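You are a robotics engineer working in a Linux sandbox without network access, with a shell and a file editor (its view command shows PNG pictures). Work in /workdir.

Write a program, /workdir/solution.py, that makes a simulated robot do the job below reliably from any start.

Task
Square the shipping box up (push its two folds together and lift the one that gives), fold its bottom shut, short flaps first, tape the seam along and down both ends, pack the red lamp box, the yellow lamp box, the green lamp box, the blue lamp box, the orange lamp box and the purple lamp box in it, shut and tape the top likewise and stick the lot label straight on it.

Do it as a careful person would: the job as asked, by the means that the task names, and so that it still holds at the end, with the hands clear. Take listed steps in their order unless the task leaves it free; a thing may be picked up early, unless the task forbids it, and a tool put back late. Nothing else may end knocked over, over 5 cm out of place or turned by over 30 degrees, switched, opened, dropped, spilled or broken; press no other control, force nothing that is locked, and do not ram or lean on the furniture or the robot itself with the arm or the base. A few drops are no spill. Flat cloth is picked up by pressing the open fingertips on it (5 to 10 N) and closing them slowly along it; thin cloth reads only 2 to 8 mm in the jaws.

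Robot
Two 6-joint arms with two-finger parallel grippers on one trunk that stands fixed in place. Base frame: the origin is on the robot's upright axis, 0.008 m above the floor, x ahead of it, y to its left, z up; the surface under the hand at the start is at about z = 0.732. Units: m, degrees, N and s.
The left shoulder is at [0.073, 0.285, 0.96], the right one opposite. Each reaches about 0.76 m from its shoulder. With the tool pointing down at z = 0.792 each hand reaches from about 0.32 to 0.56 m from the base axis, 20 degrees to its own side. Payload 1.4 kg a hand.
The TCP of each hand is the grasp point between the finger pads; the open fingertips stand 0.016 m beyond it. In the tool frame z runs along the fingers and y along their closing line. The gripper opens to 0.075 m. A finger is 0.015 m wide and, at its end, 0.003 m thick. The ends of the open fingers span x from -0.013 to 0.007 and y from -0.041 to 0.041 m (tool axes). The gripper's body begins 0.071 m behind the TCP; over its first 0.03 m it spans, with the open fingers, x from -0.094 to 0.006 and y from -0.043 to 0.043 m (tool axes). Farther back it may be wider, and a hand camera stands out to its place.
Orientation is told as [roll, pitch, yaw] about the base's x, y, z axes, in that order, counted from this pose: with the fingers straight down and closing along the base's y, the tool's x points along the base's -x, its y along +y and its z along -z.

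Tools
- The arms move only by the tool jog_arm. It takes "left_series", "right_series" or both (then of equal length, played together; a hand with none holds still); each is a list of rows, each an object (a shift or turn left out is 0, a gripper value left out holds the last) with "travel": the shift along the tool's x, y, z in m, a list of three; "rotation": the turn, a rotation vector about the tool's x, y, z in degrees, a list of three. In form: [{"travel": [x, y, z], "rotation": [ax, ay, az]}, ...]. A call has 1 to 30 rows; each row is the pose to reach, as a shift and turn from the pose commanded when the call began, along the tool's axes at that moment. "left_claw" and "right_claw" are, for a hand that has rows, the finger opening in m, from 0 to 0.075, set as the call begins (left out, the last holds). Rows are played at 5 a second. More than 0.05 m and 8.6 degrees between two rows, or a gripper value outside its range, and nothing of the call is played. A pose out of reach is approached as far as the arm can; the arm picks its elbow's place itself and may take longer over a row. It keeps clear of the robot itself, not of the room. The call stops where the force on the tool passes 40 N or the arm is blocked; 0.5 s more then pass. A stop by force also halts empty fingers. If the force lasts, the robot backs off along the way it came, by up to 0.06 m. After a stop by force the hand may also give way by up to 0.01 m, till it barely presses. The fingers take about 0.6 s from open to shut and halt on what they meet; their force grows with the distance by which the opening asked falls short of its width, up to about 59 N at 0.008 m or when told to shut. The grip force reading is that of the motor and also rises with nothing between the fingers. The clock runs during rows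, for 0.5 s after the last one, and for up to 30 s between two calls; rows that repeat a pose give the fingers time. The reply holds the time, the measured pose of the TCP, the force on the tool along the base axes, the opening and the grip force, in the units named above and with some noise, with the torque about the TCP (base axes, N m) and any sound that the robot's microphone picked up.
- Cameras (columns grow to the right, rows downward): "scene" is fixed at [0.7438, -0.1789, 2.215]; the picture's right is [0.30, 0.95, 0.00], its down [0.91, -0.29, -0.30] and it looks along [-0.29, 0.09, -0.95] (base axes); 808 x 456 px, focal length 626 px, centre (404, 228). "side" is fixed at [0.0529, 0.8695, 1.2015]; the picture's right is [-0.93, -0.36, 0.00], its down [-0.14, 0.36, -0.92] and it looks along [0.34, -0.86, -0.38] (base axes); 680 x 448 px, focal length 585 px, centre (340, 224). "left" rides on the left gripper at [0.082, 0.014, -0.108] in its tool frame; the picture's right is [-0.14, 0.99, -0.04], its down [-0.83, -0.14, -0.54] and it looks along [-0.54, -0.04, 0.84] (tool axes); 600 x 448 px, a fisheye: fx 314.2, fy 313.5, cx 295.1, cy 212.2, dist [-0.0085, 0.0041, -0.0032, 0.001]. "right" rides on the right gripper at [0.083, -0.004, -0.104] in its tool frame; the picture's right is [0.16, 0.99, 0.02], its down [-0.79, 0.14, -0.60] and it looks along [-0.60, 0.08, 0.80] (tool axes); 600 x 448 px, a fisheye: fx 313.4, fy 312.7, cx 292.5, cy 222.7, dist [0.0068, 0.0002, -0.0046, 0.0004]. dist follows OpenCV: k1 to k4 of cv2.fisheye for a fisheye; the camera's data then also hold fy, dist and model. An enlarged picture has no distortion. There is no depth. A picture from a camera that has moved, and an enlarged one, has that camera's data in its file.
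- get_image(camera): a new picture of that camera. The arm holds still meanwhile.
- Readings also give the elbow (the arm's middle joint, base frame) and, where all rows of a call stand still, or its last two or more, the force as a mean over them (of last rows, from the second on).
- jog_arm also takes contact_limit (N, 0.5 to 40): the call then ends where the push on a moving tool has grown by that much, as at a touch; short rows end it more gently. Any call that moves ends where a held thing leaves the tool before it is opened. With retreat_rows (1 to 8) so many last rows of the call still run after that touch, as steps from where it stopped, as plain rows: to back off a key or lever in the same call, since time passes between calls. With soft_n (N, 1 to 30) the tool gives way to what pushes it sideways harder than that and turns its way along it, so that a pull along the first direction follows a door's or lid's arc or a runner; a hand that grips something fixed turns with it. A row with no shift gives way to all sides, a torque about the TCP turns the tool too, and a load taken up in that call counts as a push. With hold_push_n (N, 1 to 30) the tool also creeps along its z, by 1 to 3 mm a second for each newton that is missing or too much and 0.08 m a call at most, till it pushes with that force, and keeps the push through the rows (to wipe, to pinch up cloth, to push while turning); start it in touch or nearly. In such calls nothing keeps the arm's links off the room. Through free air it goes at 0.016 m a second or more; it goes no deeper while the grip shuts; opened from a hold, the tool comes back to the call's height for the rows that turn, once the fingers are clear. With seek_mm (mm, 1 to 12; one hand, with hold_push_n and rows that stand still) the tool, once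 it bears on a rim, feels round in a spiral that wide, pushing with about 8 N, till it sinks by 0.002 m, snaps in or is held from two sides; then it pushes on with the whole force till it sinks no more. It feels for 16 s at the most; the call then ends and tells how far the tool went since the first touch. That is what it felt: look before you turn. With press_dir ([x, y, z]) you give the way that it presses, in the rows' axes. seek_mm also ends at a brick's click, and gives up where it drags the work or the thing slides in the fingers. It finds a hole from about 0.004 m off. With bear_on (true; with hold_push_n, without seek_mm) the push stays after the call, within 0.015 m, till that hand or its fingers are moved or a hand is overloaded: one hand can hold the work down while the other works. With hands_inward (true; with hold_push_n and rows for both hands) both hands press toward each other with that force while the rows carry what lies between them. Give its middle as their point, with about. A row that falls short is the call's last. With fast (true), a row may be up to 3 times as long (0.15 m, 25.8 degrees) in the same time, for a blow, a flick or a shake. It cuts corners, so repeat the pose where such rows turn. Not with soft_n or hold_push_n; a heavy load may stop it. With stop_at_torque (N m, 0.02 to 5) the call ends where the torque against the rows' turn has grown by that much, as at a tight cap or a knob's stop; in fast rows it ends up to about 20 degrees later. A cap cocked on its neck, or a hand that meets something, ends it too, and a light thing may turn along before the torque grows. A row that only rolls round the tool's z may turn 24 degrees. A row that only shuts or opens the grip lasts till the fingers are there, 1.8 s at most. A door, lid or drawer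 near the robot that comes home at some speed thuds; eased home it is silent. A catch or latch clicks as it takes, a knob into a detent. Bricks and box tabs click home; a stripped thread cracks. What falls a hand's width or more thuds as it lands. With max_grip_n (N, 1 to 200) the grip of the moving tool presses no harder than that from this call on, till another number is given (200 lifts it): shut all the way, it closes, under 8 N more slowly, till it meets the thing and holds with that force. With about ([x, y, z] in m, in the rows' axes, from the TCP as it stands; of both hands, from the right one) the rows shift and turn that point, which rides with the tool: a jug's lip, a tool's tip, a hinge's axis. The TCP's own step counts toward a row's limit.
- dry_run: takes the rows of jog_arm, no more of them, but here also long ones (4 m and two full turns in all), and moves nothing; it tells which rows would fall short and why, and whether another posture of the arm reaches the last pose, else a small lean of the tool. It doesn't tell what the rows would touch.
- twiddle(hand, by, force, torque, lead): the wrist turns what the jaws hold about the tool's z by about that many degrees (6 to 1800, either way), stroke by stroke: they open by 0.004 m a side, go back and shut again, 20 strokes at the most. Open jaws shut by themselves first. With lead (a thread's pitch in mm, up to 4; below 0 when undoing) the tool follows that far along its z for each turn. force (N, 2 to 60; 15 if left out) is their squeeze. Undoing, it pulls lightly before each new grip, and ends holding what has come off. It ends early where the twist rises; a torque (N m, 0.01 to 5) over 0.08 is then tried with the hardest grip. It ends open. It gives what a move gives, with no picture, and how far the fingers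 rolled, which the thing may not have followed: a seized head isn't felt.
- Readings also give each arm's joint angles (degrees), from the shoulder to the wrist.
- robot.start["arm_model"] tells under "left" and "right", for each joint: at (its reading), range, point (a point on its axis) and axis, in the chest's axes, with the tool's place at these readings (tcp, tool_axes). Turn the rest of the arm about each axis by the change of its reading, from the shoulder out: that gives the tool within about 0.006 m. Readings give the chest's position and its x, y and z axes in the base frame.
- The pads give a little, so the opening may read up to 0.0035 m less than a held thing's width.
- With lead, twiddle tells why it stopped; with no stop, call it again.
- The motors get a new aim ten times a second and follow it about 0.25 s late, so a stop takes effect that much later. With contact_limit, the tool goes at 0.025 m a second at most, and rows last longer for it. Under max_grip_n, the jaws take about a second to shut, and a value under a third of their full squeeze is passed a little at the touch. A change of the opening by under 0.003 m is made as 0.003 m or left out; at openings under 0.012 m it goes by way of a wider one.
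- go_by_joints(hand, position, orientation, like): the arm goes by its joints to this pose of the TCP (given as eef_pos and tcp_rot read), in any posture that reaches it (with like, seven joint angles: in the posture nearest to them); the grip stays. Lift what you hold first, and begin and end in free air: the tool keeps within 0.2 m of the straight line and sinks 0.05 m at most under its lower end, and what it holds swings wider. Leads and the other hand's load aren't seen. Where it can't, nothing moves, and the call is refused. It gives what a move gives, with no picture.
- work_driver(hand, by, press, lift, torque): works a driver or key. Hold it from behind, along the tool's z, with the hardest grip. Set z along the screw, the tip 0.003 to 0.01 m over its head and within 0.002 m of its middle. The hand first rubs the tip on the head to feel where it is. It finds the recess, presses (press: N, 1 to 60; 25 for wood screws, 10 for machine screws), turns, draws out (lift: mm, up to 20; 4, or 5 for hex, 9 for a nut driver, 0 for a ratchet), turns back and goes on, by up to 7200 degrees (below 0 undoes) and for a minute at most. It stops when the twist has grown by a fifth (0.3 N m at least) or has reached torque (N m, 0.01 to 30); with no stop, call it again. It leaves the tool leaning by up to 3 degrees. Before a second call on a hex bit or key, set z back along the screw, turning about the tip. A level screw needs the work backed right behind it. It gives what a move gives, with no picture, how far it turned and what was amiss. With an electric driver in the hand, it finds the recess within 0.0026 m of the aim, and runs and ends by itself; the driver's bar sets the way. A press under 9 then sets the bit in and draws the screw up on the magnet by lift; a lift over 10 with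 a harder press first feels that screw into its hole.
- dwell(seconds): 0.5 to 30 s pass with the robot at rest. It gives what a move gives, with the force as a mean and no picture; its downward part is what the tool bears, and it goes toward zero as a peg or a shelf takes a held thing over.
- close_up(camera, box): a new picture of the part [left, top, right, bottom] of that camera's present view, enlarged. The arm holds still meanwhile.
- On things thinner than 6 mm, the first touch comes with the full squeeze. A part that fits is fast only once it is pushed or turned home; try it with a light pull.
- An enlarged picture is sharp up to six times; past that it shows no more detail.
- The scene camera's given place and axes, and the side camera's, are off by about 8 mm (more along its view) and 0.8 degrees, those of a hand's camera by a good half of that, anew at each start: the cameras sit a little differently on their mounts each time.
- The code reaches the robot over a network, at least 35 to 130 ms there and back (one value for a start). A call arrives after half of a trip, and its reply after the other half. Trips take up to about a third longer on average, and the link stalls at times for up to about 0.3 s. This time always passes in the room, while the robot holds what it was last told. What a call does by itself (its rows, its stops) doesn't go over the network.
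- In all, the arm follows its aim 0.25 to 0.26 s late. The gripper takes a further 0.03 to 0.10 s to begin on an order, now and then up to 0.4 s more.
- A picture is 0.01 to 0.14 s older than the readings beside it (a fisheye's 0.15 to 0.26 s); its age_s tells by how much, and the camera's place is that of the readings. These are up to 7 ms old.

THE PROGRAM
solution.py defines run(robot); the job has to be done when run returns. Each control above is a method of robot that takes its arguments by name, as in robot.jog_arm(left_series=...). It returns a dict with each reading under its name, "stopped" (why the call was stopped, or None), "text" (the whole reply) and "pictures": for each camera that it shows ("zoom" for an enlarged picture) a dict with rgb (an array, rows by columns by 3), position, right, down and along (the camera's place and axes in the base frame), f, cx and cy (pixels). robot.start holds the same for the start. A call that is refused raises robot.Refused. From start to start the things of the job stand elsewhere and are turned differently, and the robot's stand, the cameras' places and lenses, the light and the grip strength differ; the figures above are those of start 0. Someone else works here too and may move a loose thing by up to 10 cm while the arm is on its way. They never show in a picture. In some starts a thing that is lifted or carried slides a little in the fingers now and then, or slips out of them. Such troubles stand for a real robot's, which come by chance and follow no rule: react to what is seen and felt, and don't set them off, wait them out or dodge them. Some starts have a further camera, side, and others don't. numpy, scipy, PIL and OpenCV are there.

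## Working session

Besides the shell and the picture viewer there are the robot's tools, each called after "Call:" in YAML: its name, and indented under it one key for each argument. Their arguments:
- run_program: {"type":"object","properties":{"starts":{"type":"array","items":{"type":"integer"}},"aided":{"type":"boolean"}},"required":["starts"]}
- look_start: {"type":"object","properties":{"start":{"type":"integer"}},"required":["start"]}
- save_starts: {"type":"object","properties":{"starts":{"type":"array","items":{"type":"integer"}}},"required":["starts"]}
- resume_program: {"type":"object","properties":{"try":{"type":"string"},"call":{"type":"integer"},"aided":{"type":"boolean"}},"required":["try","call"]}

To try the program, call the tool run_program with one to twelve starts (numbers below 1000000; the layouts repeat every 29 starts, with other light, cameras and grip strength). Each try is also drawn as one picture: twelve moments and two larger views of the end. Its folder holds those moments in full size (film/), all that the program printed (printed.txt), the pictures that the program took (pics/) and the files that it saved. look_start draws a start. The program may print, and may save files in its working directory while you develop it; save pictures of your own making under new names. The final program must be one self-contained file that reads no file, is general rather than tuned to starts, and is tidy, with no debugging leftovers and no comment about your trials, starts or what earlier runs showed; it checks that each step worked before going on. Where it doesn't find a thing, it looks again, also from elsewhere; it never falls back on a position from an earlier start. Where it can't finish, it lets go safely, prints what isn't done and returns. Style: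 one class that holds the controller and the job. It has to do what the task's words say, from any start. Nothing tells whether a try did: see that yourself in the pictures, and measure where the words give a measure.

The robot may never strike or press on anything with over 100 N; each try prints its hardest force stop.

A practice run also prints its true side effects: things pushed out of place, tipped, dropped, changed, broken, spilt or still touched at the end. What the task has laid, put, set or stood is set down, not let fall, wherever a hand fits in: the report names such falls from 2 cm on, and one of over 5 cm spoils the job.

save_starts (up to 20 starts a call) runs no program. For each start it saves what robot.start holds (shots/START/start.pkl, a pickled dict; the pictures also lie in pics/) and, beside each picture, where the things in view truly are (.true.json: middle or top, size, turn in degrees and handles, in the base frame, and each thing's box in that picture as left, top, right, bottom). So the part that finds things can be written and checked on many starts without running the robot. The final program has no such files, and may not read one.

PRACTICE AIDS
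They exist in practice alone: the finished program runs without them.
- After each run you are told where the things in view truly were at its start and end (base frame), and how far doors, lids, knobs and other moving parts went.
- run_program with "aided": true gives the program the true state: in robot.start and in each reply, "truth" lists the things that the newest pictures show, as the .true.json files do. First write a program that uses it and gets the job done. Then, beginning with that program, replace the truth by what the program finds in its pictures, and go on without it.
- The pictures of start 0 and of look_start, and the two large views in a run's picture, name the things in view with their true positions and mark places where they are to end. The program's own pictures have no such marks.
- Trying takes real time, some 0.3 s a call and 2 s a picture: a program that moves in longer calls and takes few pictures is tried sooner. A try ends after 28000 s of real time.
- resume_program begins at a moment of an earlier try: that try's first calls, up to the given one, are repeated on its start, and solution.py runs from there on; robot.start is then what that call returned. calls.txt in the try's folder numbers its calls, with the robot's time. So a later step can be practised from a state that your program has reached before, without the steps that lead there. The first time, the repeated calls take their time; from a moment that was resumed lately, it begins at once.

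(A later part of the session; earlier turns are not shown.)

```bash
cd /workdir; ls; ls src tools; wc -l src/*; cat src/00_head.py src/20_motion.py
```

```text
cal
dev
exp
pics
py
runs
shots
solution.py
src
start0
tools
view
src:
00_head.py
10_kin.py
20_motion.py
30_vision.py
35_shapes.py
38_calib.py
40_survey.py
50_gun.py
55_square.py
60_flaps.py
65_tape.py
70_turn.py
75_pack.py
80_label.py
90_job.py
99_end.py

tools:
be.sh
both.sh
boxeval.py
build.py
cam.py
dev.py
draw.py
dry.py
dry2.py
drycheck.py
drycheck2.py
drycheck3.py
drycheck4.py
ed.py
ends.py
go.py
harness.py
last.sh
mk.py
mont.py
off.py
ortho.py
out.sh
show.py
sq.py
st.py
sum.sh
trace.py
truth.py
   183 src/00_head.py
   193 src/10_kin.py
   201 src/20_motion.py
   225 src/30_vision.py
    67 src/35_shapes.py
    86 src/38_calib.py
   180 src/40_survey.py
   145 src/50_gun.py
   197 src/55_square.py
   116 src/60_flaps.py
   193 src/65_tape.py
    47 src/70_turn.py
   119 src/75_pack.py
    83 src/80_label.py
    60 src/90_job.py
     3 src/99_end.py
  2098 total
"""Erects, packs, tapes and labels a shipping box with two soft arms.

Units are m, degrees and N. A hand's pose is that of the point between its fingertips.
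The box's axes are u (along the seam, to the robot's right), a (across it, away from
the robot) and up.
"""
import itertools
from collections import namedtuple
from contextlib import suppress
from functools import partial
from types import SimpleNamespace

import cv2
import numpy as np
from scipy.optimize import differential_evolution, least_squares
from scipy.spatial.distance import cdist
from scipy.spatial.transform import Rotation

Aim = namedtuple("Aim", "p R force moment")
Block = namedtuple("Block", "centre R half")
Flap = namedtuple("Flap", "crease outward along slope skew")

X, Y, Z = np.eye(3)
ZERO = np.zeros(3)
HANDS = ("left", "right")
OTHER = {"left": "right", "right": "left"}
SIDE = {"left": 1, "right": -1}

# The robot.
JOINTS = [0, 1, 3, 4, 5, 6]
STIFFNESS = np.array([80, 80, 80, 10, 10, 10])  # N m per radian
SAG = np.array([[0, 0.26, 0, 0, 0, 0], [0, 0.15, 0.15, 0, 0, 0], [0, 0.04, 0.04, 0.4, 0, 0]])  # under each level link
DOWN = np.diag([-1.0, 1.0, -1.0])
TIP = 0.016
OPEN = 0.075
FINGER_TAPER = 13
BENT_ELBOW = 24
MAP_CORNER, MAP_CELL = np.array([0, -1]), 0.005

# The things.
LENGTH, WIDTH, HEIGHT, FLAP, BOARD = 0.22, 0.15, 0.111, 0.075, 0.004
ON_FLAPS, ON_BOTTOM = 0.1875, 0.115  # the height of its rim
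FOLDS = np.array([[-LENGTH / 2 - 0.001, 0], [LENGTH / 2 + WIDTH + 0.002, 0]])
SQUARING = np.array([0.42, 0.07, -88])  # where the two hands have the most room on the flat carton
LAMP_SIDE, LAMP_HEIGHT, LAMP_WEIGHT = 0.046, 0.085, 0.4
HUES = {"red": 0, "yellow": 51, "green": 133, "blue": 220, "orange": 27, "purple": 267}
SLOTS = [(along, across) for across in (0.046, -0.018) for along in (-0.068, 0.068, 0)]
LABEL, FEEDER = np.array([0.06, 0.09, 0]), np.array([0.12, 0.118, 0.075])
PAPER = np.array([1.08, 1.14, 1.3])  # its colour against that of the card
GUN_HALF, GUN_WEIGHT, GUN_CENTRE = 0.029, 4.7, np.array([0.05, 0.01, 0])
HANDLE = Block(np.array([-0.064, 0, 0]), np.eye(3), np.array([0.064, 0.011, 0.016]))
HUB, ROLLER = np.array([0.059, 0.029, 0]), np.array([0.166, -0.037, 0])


def vec(*values):
    return np.array(values, float)


def unit(v):
    return v / np.linalg.norm(v, axis=-1, keepdims=True)


def mix(angle, first, second):
    """The direction that lies angle degrees from first toward second."""
    return np.cos(np.radians(angle)) * first + np.sin(np.radians(angle)) * second


def spin(rotation_vector):
    return Rotation.from_rotvec(np.array(rotation_vector, float), degrees=True).as_matrix()


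def unspin(R):
    return Rotation.from_matrix(R).as_rotvec(degrees=True)


def frame(z, y):
    """Axes with this z and a y as near to the given one as can be."""
    z = unit(z)
    y = unit(y - z * (y @ z))
    return np.stack([np.cross(y, z), y, z], 1)


def wrap(angle, period=360):
    return (angle + period / 2) % period - period / 2


def heading(v):
    return np.degrees(np.arctan2(v[1], v[0]))


def angle_about(first, second, axis):
    return np.degrees(np.arctan2(np.cross(first, second) @ axis, first @ second))


def aim(p, R, force=ZERO, at=None):
    """A pose of a hand, with the force that it exerts at its tip or at another point."""
    return Aim(p, R, force, ZERO if at is None else np.cross(at - p, force))


def shifted(goal, by):
    """An aim that lies by this much from another, without its force."""
    return aim(goal.p + by, goal.R)


def alike(first, second):
    return np.linalg.norm(first.p - second.p) < 0.015 and np.linalg.norm(unspin(first.R @ second.R.T)) < 12


def title(name):
    return name + " lamp box" * (name in HUES)


def corners(block):
    signs = np.array(list(itertools.product((-1, 1), repeat=3)))
    return block.centre + signs * block.half @ block.R.T


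def rod(start, end, radius):
    """Balls (x, y, z, radius) that fill a rod."""
    count = int(np.ceil(np.linalg.norm(np.subtract(end, start)) / max(0.012, radius))) + 1
    return np.c_[np.linspace(start, end, count), np.full(count, radius)]


def wire(blocks):
    """Small balls along the edges of blocks."""
    balls = []
    for block in blocks:
        ticks = [np.linspace(-1, 1, int(half / 0.012) + 2) if half > 0.003 else [0] for half in block.half]
        points = np.array([point for point in itertools.product(*ticks)
                           if sum(abs(t) == 1 or len(line) == 1 for t, line in zip(point, ticks)) > 1])
        balls.append(np.c_[block.centre + points * block.half @ block.R.T, np.full(len(points), 0.002)])
    return np.vstack(balls)


def block_gap(balls, block):
    """The least distance from a block of each set of balls."""
    over = np.abs(block.R.T @ balls.reshape(-1, 4).T[:3] - (block.centre @ block.R)[:, None]) - block.half[:, None]
    distances = np.linalg.norm(np.maximum(over, 0), axis=0) + np.minimum(over.max(0), 0)
    return (distances.reshape(balls.shape[:-1]) - balls[..., 3]).min(-1)


def ball_gap(balls, others):
    """The least distance from the other balls of each set of balls."""
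    distances = cdist(others[:, :3], balls.reshape(-1, 4)[:, :3])
    distances -= others[:, 3:]
    return (distances.min(0).reshape(balls.shape[:-1]) - balls[..., 3]).min(-1)


class BoxPacker:
    """The controller and the job."""

    def __init__(self, robot):
        self.robot = robot
        self.reply = robot.start
        self.random = np.random.default_rng(0)
        self.arms = {hand: self.read_arm(hand) for hand in HANDS}
        for hand, arm in self.arms.items():
            model = robot.start["arm_model"][hand]
            axes = np.array(model["tool_axes"]).T
            tip = np.add(model["tcp"], robot.start["chest position"]) + TIP * axes[:, 2]
            arm.zero = arm.sign * (self.joints_for(hand, tip, axes)[0] - np.array(model["at"])[JOINTS])
            self.take_measured_as_commanded(hand)
        self.lenses = dict(robot.start["pictures"])
        self.camera_errors = {camera: np.zeros(6) for camera in self.lenses}
        self.mounts = {camera: self.mount_of(camera, picture) for camera, picture in self.lenses.items()}
        self.card = {}
        self.heard = []
        self.table = 0.74
        self.clutter = []
        self.inland = None
        self.places = {}
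        self.home = None
        self.fallen = None
        self.fold_heights = itertools.cycle((0.01, 0.0115, 0.0085, 0.0105, 0.013))
        self.rim = ON_FLAPS
        self.flaps = 0, 0, 0, 0
        self.obstacles = {
            "robot": [Block(vec(0.02, 0, 0.84), np.eye(3), vec(0.135, 0.455, 0.035)),
                      Block(vec(-0.05, 0, 1.3), np.eye(3), vec(0.05, 0.05, 0.45))],
            "room": [Block(vec(0.8, 0, 0.42), np.eye(3), vec(0.6, 1, 0.42)),
                     Block(vec(1.1, 0, 0.5), np.eye(3), vec(0.5, 1, 0.5)),
                     Block(vec(0, -1.12, 1), np.eye(3), vec(2, 0.5, 1))]}

    # ------------------------------------------------------------------ moving

    def call(self, tool, **arguments):
        reply = getattr(self.robot, tool)(**arguments)
        if "left_eef_pos" in reply:
            self.reply = reply
        self.heard += str(reply.get("heard", "")).replace(",", " ").split()
        return reply

    @staticmethod
    def expect(condition, trouble):
        if not condition:
            raise RuntimeError(trouble)

    @staticmethod
    def insist(attempt, trouble, times=3):
        """Repeats an attempt till it gives a result."""
        for _ in range(times):
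            result = attempt()
            if result:
                return result
            P("   AGAIN:", trouble)
        raise RuntimeError(trouble)

    def take_measured_as_commanded(self, hand):
        arm, q = self.arms[hand], self.joints(hand)
        arm.goal, arm.in_step = self.pose(hand), False
        arm.commanded = q + self.bears(hand) * self.give(hand, q, arm.goal)

    def play(self, rows, claws=None, **options):
        """Plays joint commands, as many for one hand as for the other."""
        rows = {hand: np.vstack([self.arms[hand].commanded, q]) for hand, q in rows.items()}
        pieces = 1
        for hand, q in rows.items():
            p, R = self.chain(hand, np.linspace(q[:-1], q[1:], 11))[2:]
            shifts = np.linalg.norm(np.diff(p, axis=0), axis=2)
            turns = np.degrees(np.linalg.norm(np.diff(R, axis=0), axis=(2, 3))) / np.sqrt(2)
            pieces = np.maximum(pieces, np.ceil(10 * np.maximum(shifts / 0.045, turns / 8).max(0)))
            self.arms[hand].claw = (claws or {}).get(hand, self.arms[hand].claw)
        rows = {hand: np.vstack([q[0], *(np.linspace(a, b, int(n) + 1)[1:] for a, b, n in zip(q, q[1:], pieces))])
                for hand, q in rows.items()}
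        count = int(pieces.sum())
        for done in range(0, count, 30):
            arguments = {hand + "_claw": float(claw) for hand, claw in (claws or {}).items()}
            lags = {hand: arm.commanded - self.joints(hand) for hand, arm in self.arms.items()}
            for hand, q in rows.items():
                p, R = self.chain(hand, q[done:done + 31])[2:]
                travels = (p - TIP * R[:, :, 2] - p[0]) @ R[0] + TIP * Z
                arguments[hand + "_series"] = [{"travel": travel.tolist(), "rotation": turn.tolist()}
                                               for travel, turn in zip(travels[1:], unspin(R[0].T @ R[1:]))]
                self.arms[hand].commanded = q[done:done + 31][-1]
            reply = self.call("jog_arm", **arguments, **options)
            stopped = reply["stopped"]
            if stopped:
                row = min(int(stopped.split()[3]) if stopped.split()[3].isdigit() else 30, count - done)
                self.recover({hand: q[done + max(0, row - 2)] for hand, q in rows.items()}, lags)
                self.check_loads()
                self.expect("held thing" in stopped, "a move was cut short: " + stopped)
                return self.play({hand: q[done + row:] for hand, q in rows.items()}, claws, **options)
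            self.check_loads()
            if "out of reach" in reply["text"]:
                self.call("dwell", seconds=0.8)
                for hand in rows:
                    self.take_measured_as_commanded(hand)
                raise RuntimeError("a pose was out of reach")

    def recover(self, reached, lags):
        """A stop makes both arms aim at where they then are, so that they sag and cease to press. This takes that into account."""
        self.call("dwell", seconds=0.8)
        for hand, arm in sorted(self.arms.items(), key=lambda item: item[0] not in reached):
            wanted, arm.in_step = reached.get(hand, arm.commanded), False
            arm.commanded = wanted - lags[hand]
            if hand not in reached:
                self.play({hand: [wanted]})
            elif not self.bears(hand):
                self.take_measured_as_commanded(hand)

    def bears(self, hand):
        return bool(self.arms[hand].load) and self.opening(hand) > 0.014

    def check_loads(self):
        for hand, arm in self.arms.items():
            if arm.load and arm.load.weight and not self.bears(hand):
                self.fallen, arm.load = (hand, arm.load.name), None
                raise InterruptedError(f"a thing has slipped out of the {hand} hand")

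    def between(self, ways, step, turn, starts=None):
        """Aims at most a step and a turn apart, on straight lines through each hand's aims."""
        last = dict(starts or {hand: self.arms[hand].goal for hand in ways})
        rows = {hand: [] for hand in ways}
        for goals in zip(*ways.values()):
            turns = [unspin(goal.R @ last[hand].R.T) for hand, goal in zip(ways, goals)]
            count = max(max(np.linalg.norm(goal.p - last[hand].p) / step, np.linalg.norm(by) / turn)
                        for hand, goal, by in zip(ways, goals, turns))
            for hand, goal, by in zip(ways, goals, turns):
                start, last[hand] = last[hand], goal
                for share in np.linspace(0, 1, max(1, int(np.ceil(count - 1e-6))) + 1)[1:]:
                    blend = Aim(*(a + share * (b - a) for a, b in zip(start, goal)))
                    rows[hand].append(blend._replace(R=spin(share * by) @ start.R))
        return rows

    def move(self, ways, step=0.015, turn=6, claws=None):
        """Moves one hand or both on straight lines through lists of aims."""
        rows = self.between(ways, step, turn)
        self.play({hand: [self.command(hand, row) for row in rows[hand]] for hand in ways}, claws)
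        for hand, way in ways.items():
            self.arms[hand].goal = way[-1]

    def move_both(self, steps, step=0.01, turn=4):
        self.move({hand: [aims[hand] for aims in steps] for hand in HANDS}, step, turn)

    def grip(self, hand, claw, force=200):
        goal = self.arms[hand].goal
        self.play({hand: [self.command(hand, goal)] * 3}, {hand: claw}, max_grip_n=force)
        self.arms[hand].goal = goal

    def route(self, hand, start, end, margin=0.02):
        """Postures that lead clear of everything from start to end."""
        arm = self.arms[hand]
        ends = np.array([start, end])
        tips, slack = self.pose_at(hand, ends).p, self.clearance(hand, ends) - 0.002

        def free(a, b):
            q = np.linspace(a, b, int(np.abs(b - a).max() / 3) + 3)
            away = np.linalg.norm(self.pose_at(hand, q).p[:, None] - tips, axis=2)
            return (self.clearance(hand, q) >= np.minimum(margin, (slack + 0.15 * away).min(1))).all()

        if free(start, end):
            return [end]
        for lift in (0.05, 0.1, 0.16):
            raised = [self.command(hand, shifted(self.pose_at(hand, q), (tips[:, 2].max() + lift - tip[2]) * Z))
                      for q, tip in zip(ends, tips)]
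            if free(start, raised[0]) and free(*raised) and free(raised[1], end):
                return [*raised, end]
        for spread in (15, 30, 45):
            vias = start + self.random.random((300, 1)) * (end - start) + self.random.normal(0, spread, (300, 6))
            vias = np.clip(vias, arm.low + 3, arm.high - 3)
            vias = vias[(self.clearance(hand, vias) > margin) & self.faces_outward(hand, vias)]
            from_start, to_end = [], []
            for via in sorted(vias, key=lambda q: np.linalg.norm((ends - q) * (1, 1, 1, 1, 1, 0.3), axis=1).sum())[:40]:
                leaves, arrives = free(start, via), free(via, end)
                if leaves and arrives:
                    return [via, end]
                from_start += [via] * int(leaves)
                to_end += [via] * int(arrives)
            for first, second in itertools.product(from_start[:5], to_end[:5]):
                if free(first, second):
                    return [first, second, end]
        if margin > 0.005:
            return self.route(hand, start, end, margin / 2)
        raise RuntimeError(f"the {hand} arm finds no clear way")

    def faces_outward(self, hand, q):
        """Whether the wrist lies well ahead of the arm's upright axis, where its posture is plain."""
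        wrist = self.chain(hand, q)[0][..., 4, :] - self.arms[hand].base
        return (wrist * mix(q[..., :1], X, Y)).sum(-1) > 0.09

    def travel(self, hand, goal, claw=None):
        """Takes a hand through free air to an aim."""
        arm = self.arms[hand]
        if not arm.in_step:
            self.fall_in_step(hand)
        arm.claw = arm.claw if claw is None else claw
        end = self.command(hand, goal)
        sag = self.give(hand, end, goal)
        way = self.route(hand, self.joints(hand), end - sag)
        way = [np.clip(q + self.give(hand, q, goal), arm.low, arm.high) for q in way[:-1]] + [end]
        self.play({hand: way}, None if claw is None else {hand: claw})
        arm.goal = goal
        if not arm.in_step:
            self.fall_in_step(hand)

    def fall_in_step(self, hand):
        """Rows count from the pose last commanded: after a stop, this makes that pose known again."""
        arm = self.arms[hand]
        q = np.clip(arm.commanded, arm.low, arm.high)
        p, R = self.chain(hand, q)[2:]
        try:
            reply = self.call("go_by_joints", hand=hand, position=(p - TIP * R[:, 2]).tolist(),
                              orientation=Rotation.from_matrix(R @ DOWN).as_euler("xyz", degrees=True).tolist(),
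                              like=np.insert(q, 2, 0).tolist())
        except self.robot.Refused:
            return
        arm.commanded, arm.in_step = q, not reply["stopped"]

    def stand_back(self, hand, points=None):
        """Folds an arm away to where it hides the least of the table, or of these points, from the scene camera."""
        if points is None:
            points = self.patch(vec(0.5, 0, self.table), 0.22, 0.55, 0.055).reshape(-1, 3)
        eye = self.camera_pose("scene")[0]
        rays = unit(np.asarray(points) - eye)
        q = np.array([(SIDE[hand] * swing, lift, bend, nod, 90, 0) for swing in range(-30, 121, 15)
                      for lift, bend, nod in ((-25, 110, 75), (-40, 112, 72), (-55, 108, 78))], float)
        q = q[self.clearance(hand, q) > 0.025]
        balls = self.balls(hand, q)
        misses = np.linalg.norm(np.cross(balls[:, :, None, :3] - eye, rays), axis=-1) - balls[:, :, 3:]
        hidden = (misses.min(1) < 0.02).mean(1)
        far = np.abs(q - self.joints(hand)).max(1)
        near = self.pose_at(hand, q).p[:, 1] * SIDE[hand] < 0.25
        self.travel(hand, self.pose_at(hand, q[np.argmin(hidden + 0.05 * near + far / 5000)]))
```

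```bash
cd /workdir; cat src/90_job.py src/99_end.py src/55_square.py
```

```text
    # ------------------------------------------------------------------ the job

    def steps(self):
        tape = partial(self.insist, self.lay_strip, "the tape doesn't go on in one piece")
        return [("find the things", self.survey),
                ("lay the tape gun ready", lambda: self.shift_gun(self.parking_place())),
                ("square the box up", partial(self.insist, self.square_up, "the carton doesn't open", 4)),
                ("stand it on its head", self.stand_up),
                ("fold its bottom shut", self.shut_flaps),
                ("tape its bottom", tape),
                ("turn it over", self.turn_over),
                ("bring it to the lamp boxes", self.bring_box_to_lamps),
                *((f"pack the {title(name)}", partial(self.pack, name, slot)) for name, slot in zip(HUES, SLOTS)),
                ("slide the box back", lambda: self.slide_box(self.work_place())),
                ("fold its top shut", self.shut_flaps),
                ("tape its top", tape),
                ("put the tape gun back", self.put_gun_back),
                ("stick the label on", self.stick_label)]

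    def find_fallen(self):
        """Finds what has slipped out of a hand."""
        hand, name = self.fallen
        guess = vec(*self.pose(hand).p[:2], *self.places[name][2:])
        self.grip(hand, 0.05)
        self.stand_back(hand)
        self.locate(name, hand, guess, 0.25)

    def see_through(self, step):
        """Does a step, and does it anew if a thing slips out of the fingers on the way."""
        for _ in range(4):
            try:
                return step()
            except InterruptedError:
                P("   FALLEN", self.fallen, self.pose(self.fallen[0]).p)
                self.find_fallen()
        raise RuntimeError("things keep slipping out of the fingers")

    def let_go(self, hand):
        """Sets down what a hand bears, or draws it off what it touches, and folds the arm away."""
        arm = self.arms[hand]
        if arm.load:
            self.set_down(hand, self.places[arm.load.name], min(OPEN, self.opening(hand) + 0.02))
        else:
            self.move({hand: [self.pose(hand)]})
            self.grip(hand, 0.03)
            self.move({hand: [shifted(arm.goal, 0.05 * Z - 0.03 * arm.goal.R[:, 2])]})
        self.stand_back(hand)

    def run(self):
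        steps = self.steps()
        try:
            while steps:
                self.see_through(steps[0][1])
                del steps[0]
        except (RuntimeError, InterruptedError, self.robot.Refused) as trouble:
            print(f"Stopped, as {trouble}. Not done: {', '.join(what for what, _ in steps)}.")
            for hand in HANDS:
                with suppress(RuntimeError, InterruptedError, self.robot.Refused):
                    self.let_go(hand)


def run(robot):
    BoxPacker(robot).run()
    # ------------------------------------------------------------------ squaring the carton up

    def fold_aims(self, place, points, tilts=(28, 15), squeeze=0, down=0, across=0):
        """Aims with the shut fingertips on the two folds, which lie at these points (along u, up)."""
        u, a = mix(place[2], X, Y), mix(place[2], Y, -X)
        tips = [vec(*place[:2], self.table) + along * u + across * a + up * Z for along, up in points]
        push = squeeze * unit(tips[1] - tips[0])
        return {hand: self.leaned(hand, aim(tip, spin(-SIDE[hand] * tilt * a) @ frame(-Z, -u), force), u, range(8, 45, 7))
                for hand, tip, tilt, force in zip(HANDS, tips, tilts, (push - down * Z, -push))}

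    def opening_aims(self, place, rise, tip):
        """The right wall has risen off the table by rise degrees, and the front wall by tip.

        While the folds are sharp, the tips aim under them, so that any slipping takes them deeper.
        """
        hinge = vec(LENGTH / 2 + 0.002, np.interp(rise, (42, 75), (-0.012, 0.002)))
        points = [hinge + 0.222 * mix(tip, -X, Y)[:2], hinge + 0.15 * mix(rise, X, Y)[:2]]
        tilts = np.interp(tip, (0, 15, 55), (28, 34, 45)), np.interp(rise, (28, 56, 90), (15, 30, 46))
        return self.fold_aims(place, points, tilts, np.interp(rise, (32, 56, 75), (8, 4.5, 3)))

    def lift_aim(self, crease, yaw, pitch, skew, depth=0.047):
        """A pinch on a long flap that points down toward its crease by pitch degrees."""
        u, inward = mix(yaw, X, Y), mix(pitch, mix(yaw, Y, -X), -Z)
        return aim(crease - (FLAP - depth) * inward, frame(mix(skew, inward, u), np.cross(u, inward)))

    def upper_crease(self, place):
        corner = place[3] if len(place) > 3 else 90
        return (vec(*place[:2], self.table + 1.5 * BOARD) + WIDTH * mix(corner, mix(place[2], X, Y), Z)
                - HEIGHT / 2 * mix(place[2], Y, -X))

    def lift_ease(self, place, pitch, skew):
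        aims = [self.lift_aim(self.upper_crease(place), place[2], pitch, skew, depth) for depth in (0.047, -0.02)]
        return self.ease("left", aims, ("carton", "arm"), 0.05) - (pitch + abs(skew)) / 200

    @staticmethod
    def sliding_way(start, end):
        """Places on the flat carton's way, which first leads off from the things at its right."""
        return [start, *np.linspace(start - 0.015 * mix(start[2], X, Y), end, 4)]

    def squaring_ease(self, place):
        """How well the carton can be brought to a place and opened there."""
        gaps = [self.gap(wire(self.lying_carton(*step)[6:]), ("carton", "table"))
                for step in self.sliding_way(self.places["carton"], place)]
        free = min(1, gaps[-1] / 0.025, self.on_map(self.inland, place) / 0.02 - 3) + 100 * min(0, min(gaps) - min(gaps[0], 0.015))
        if free < 0:
            return free - 9
        steps = [self.fold_aims(place, FOLDS + vec((-0.011, 0), (0.011, 0)), down=5)]
        steps += [self.opening_aims(place, *angles) for angles in ((30, 0), (56, 34), (90, 53), (90, 0))]
        lift = max(self.lift_ease(place, pitch, skew) for pitch, skew in ((8, 14), (20, 20)))
        return free + self.ease_of_both(steps, ["carton"]) + lift - 2 * np.linalg.norm((place - SQUARING) * (1, 1, 0.003))

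    def reach_folds(self, plan):
        """Sets the fingertips down beside the flat carton, after a last look.

        plan gives their hold: their tilts and their place across. This returns that hold, or None where they can't get down.
        """
        outside = FOLDS + vec((-0.011, 0.003), (0.011, 0.003))
        for _ in range(4):
            before, hold = self.places["carton"], plan()
            for hand, goal in self.fold_aims(before, outside + (0, 0.1), **hold).items():
                self.travel(hand, goal, 0)
            place = self.locate("carton", "left")
            above, beside = (self.fold_aims(place, outside + (0, up), **hold) for up in (0.1, 0))
            if (all(np.linalg.norm(self.pose(hand).p - above[hand].p) < 0.015 for hand in HANDS) and not self.things_moved()
                    and self.ease_of_both([beside], ["carton"]) > 0):
                self.move_both([above, beside], 0.012)
                return hold
        return None

    def slide_carton(self, end):
        """Takes the flat carton between the fingertips and slides it to a place."""
        def hold_of(numbers):
            return {"tilts": numbers[:2], "across": numbers[2]}

        def score(numbers):
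            steps = [self.fold_aims(place, FOLDS + vec((-0.011, 0), (0.011, 0)), **hold_of(numbers))
                     for place in self.sliding_way(self.places["carton"], end)]
            footing = min(self.on_map(self.inland, aims["left"].p) for aims in steps)
            return (self.ease_of_both(steps, ["carton"]) + min(1, footing / 0.02)
                    - np.abs(numbers - (15, 3, -0.02)) @ (0.005, 0.005, 1))

        hold = self.reach_folds(lambda: hold_of(self.choose(score, [(-10, 22), (-25, 10), (-0.115, 0.04)], 8, 6)))
        if hold is None:
            return
        way = self.sliding_way(self.places["carton"], end)
        beside = [self.fold_aims(way[0], FOLDS + vec((-out, 0), (out, 0.003)), down=2, **hold) for out in (0.011, -0.001)]
        self.move_both(beside, 0.005)
        self.move_both([self.fold_aims(place, FOLDS + vec((0, 0), (0, 0.003)), squeeze=4, down=1.5, **hold) for place in way])
        self.move_both([self.fold_aims(end, FOLDS + vec((-0.011, up), (0.011, up)), **hold) for up in (0.004, 0.1)])
        self.note("carton", end)

    def folds_held(self, place):
        """Whether the carton is still between the fingertips: if one slips off, the left one runs on."""
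        return (self.pose("left").p[:2] - place[:2]) @ mix(place[2], X, Y)[:2] < FOLDS[0, 0] + 0.008

    def touch_right_fold(self, place, height):
        """Sets the right fingertips against the fold's edge at a height that is measured up from the table."""
        def aims(out, up, squeeze=0):
            return self.fold_aims(place, FOLDS + vec((0, 0), (out, up)), squeeze=squeeze, down=3)

        self.move_both([aims(0.01, 0.003), aims(0.01, -0.009)], 0.005)
        tip = self.pose("right")
        wanted = min(tip.p[2] - self.table, 0.003) + height - np.abs(tip.R[2]) @ (0.0065, 0.006, 0)
        up = wanted + 0.001
        for _ in range(4):
            self.move_both([aims(0.008, up), aims(-0.001, up), aims(0, up, 5)], 0.004)
            miss = self.table + wanted - self.pose("right").p[2]
            P("fold", round(miss, 4))
            if abs(miss) < 0.0013 or not self.folds_held(place):
                break
            up += 0.8 * miss
        return self.folds_held(place)

    def crack_open(self, place):
        """Lifts the right fold a little and pushes the folds together. It tells whether the carton gave."""
        def apart():
            return np.linalg.norm(self.pose("left").p - self.pose("right").p)

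        self.move_both([self.fold_aims(place, FOLDS + vec((-0.011, 0), (0.011, 0.003)), down=3)], 0.005)
        for _ in range(3):
            if not self.touch_right_fold(place, next(self.fold_heights)):
                break
            lying, flat = {hand: arm.goal for hand, arm in self.arms.items()}, apart()
            raised = [FOLDS[0], FOLDS[0] + flat * mix(12, X, Y)[:2]]
            self.move_both([{hand: goal._replace(force=1.6 * goal.force) for hand, goal in lying.items()}])
            for squeeze in range(8, 27, 3):
                self.move_both([self.fold_aims(place, raised, squeeze=squeeze, down=3 + squeeze / 8)] * 2, 0.008, 3)
                if apart() < flat - 0.002 - 0.0007 * squeeze:
                    P(squeeze, round(flat - apart(), 4))
                    return apart() > flat - 0.003 * squeeze
            self.move_both([self.fold_aims(place, raised, squeeze=5, down=3), lying], 0.008, 3)
        return False

    def squaring_place(self):
        """Where the carton can best be opened. Lamp boxes that leave no good place are first set aside."""
        for spare in (3, 2, 1, 0):
            best = self.choose(self.squaring_ease, [(0.39, 0.53), (-0.08, 0.28), (-115, -60)], 12, 14)
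            P("   squaring place", best, self.squaring_ease(best))
            if self.squaring_ease(best) > 2.55 or not spare:
                return best
            self.set_aside(min(HUES, key=lambda name: np.linalg.norm(self.places[name][:2] - SQUARING[:2])))

    def square_up(self):
        """Opens the carton so far past square that it springs back to square. It tells whether it did."""
        best = self.squaring_place()
        if self.squaring_ease(best) > self.squaring_ease(self.places["carton"]) + 0.06:
            self.slide_carton(best)
        if self.reach_folds(dict) is None or self.squaring_ease(self.places["carton"]) < 1:
            return False
        place = self.places["carton"]
        gave = self.crack_open(place)
        if gave:
            self.move_both([self.opening_aims(place, *angles)
                            for angles in ((30, 0), (32, 15), (42, 27), (56, 34), (75, 40), (90, 45), (90, 53))])
            self.call("dwell", seconds=8)
            self.move_both([self.opening_aims(place, 90, tip) for tip in (45, 30, 20, 10, 0)])
            self.note("carton", vec(*place, 90))
        u = mix(place[2], X, Y)
        self.move_both([{hand: shifted(self.arms[hand].goal, by)
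                         for hand, by in zip(HANDS, (0.03 * Z - 0.025 * u, 0.02 * Z + 0.04 * gave * u))}])
        for hand in HANDS:
            self.stand_back(hand)
        opened = self.spot_carton(self.look("scene", self.patch(vec(*place[:2], self.table), 0.25, 0.3, 0.05).reshape(-1, 3)),
                                  vec(*place, 90), 0.1) if gave else None
        P(place, opened)
        self.short("squared")
        if opened is None or opened[3] < 45:
            self.locate("carton", "left", place)
            return False
        self.note("carton", opened)
        return True

    def stand_up(self):
        """Takes the lying carton by a bottom flap and stands it on its top flaps."""
        place, target = self.places["carton"], self.work_place()
        pitch, skew = self.choose(lambda angles: self.lift_ease(place, *angles), [(5, 25), (12, 22)])
        crease, yaw = self.upper_crease(place), place[2]
        pinch = self.lift_aim(crease, yaw, pitch, skew)
        self.travel("left", shifted(pinch, -0.075 * mix(yaw, Y, -X)), 0.05)
        self.move({"left": [pinch]})
        self.grip("left", 0)
        a = mix(target[2], Y, -X)
        edge = vec(*target[:2], self.table + 0.011) - 0.06 * a
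        arc = [self.lift_aim(edge + 0.241 * mix(angle + 39.5, -a, Z), target[2], 66, skew) for angle in (63, 72, 82, 92)]
        self.move({"left": [self.lift_aim(crease + 0.11 * Z, yaw, 50, skew), shifted(arc[0], 0.02 * Z)]}, 0.012)
        self.peek("carried")
        self.move({"left": arc[:1]}, 0.004)
        self.peek("set")
        self.grip("left", 0.035)
        self.move({"left": arc[1:]}, 0.008)
        self.move({"left": [shifted(arc[-1], 0.07 * Z - 0.01 * a)]})
        del self.obstacles["carton"]
        self.note("box", target)
        self.stand_back("left")
        P(target)
        self.locate("box", "left")
```

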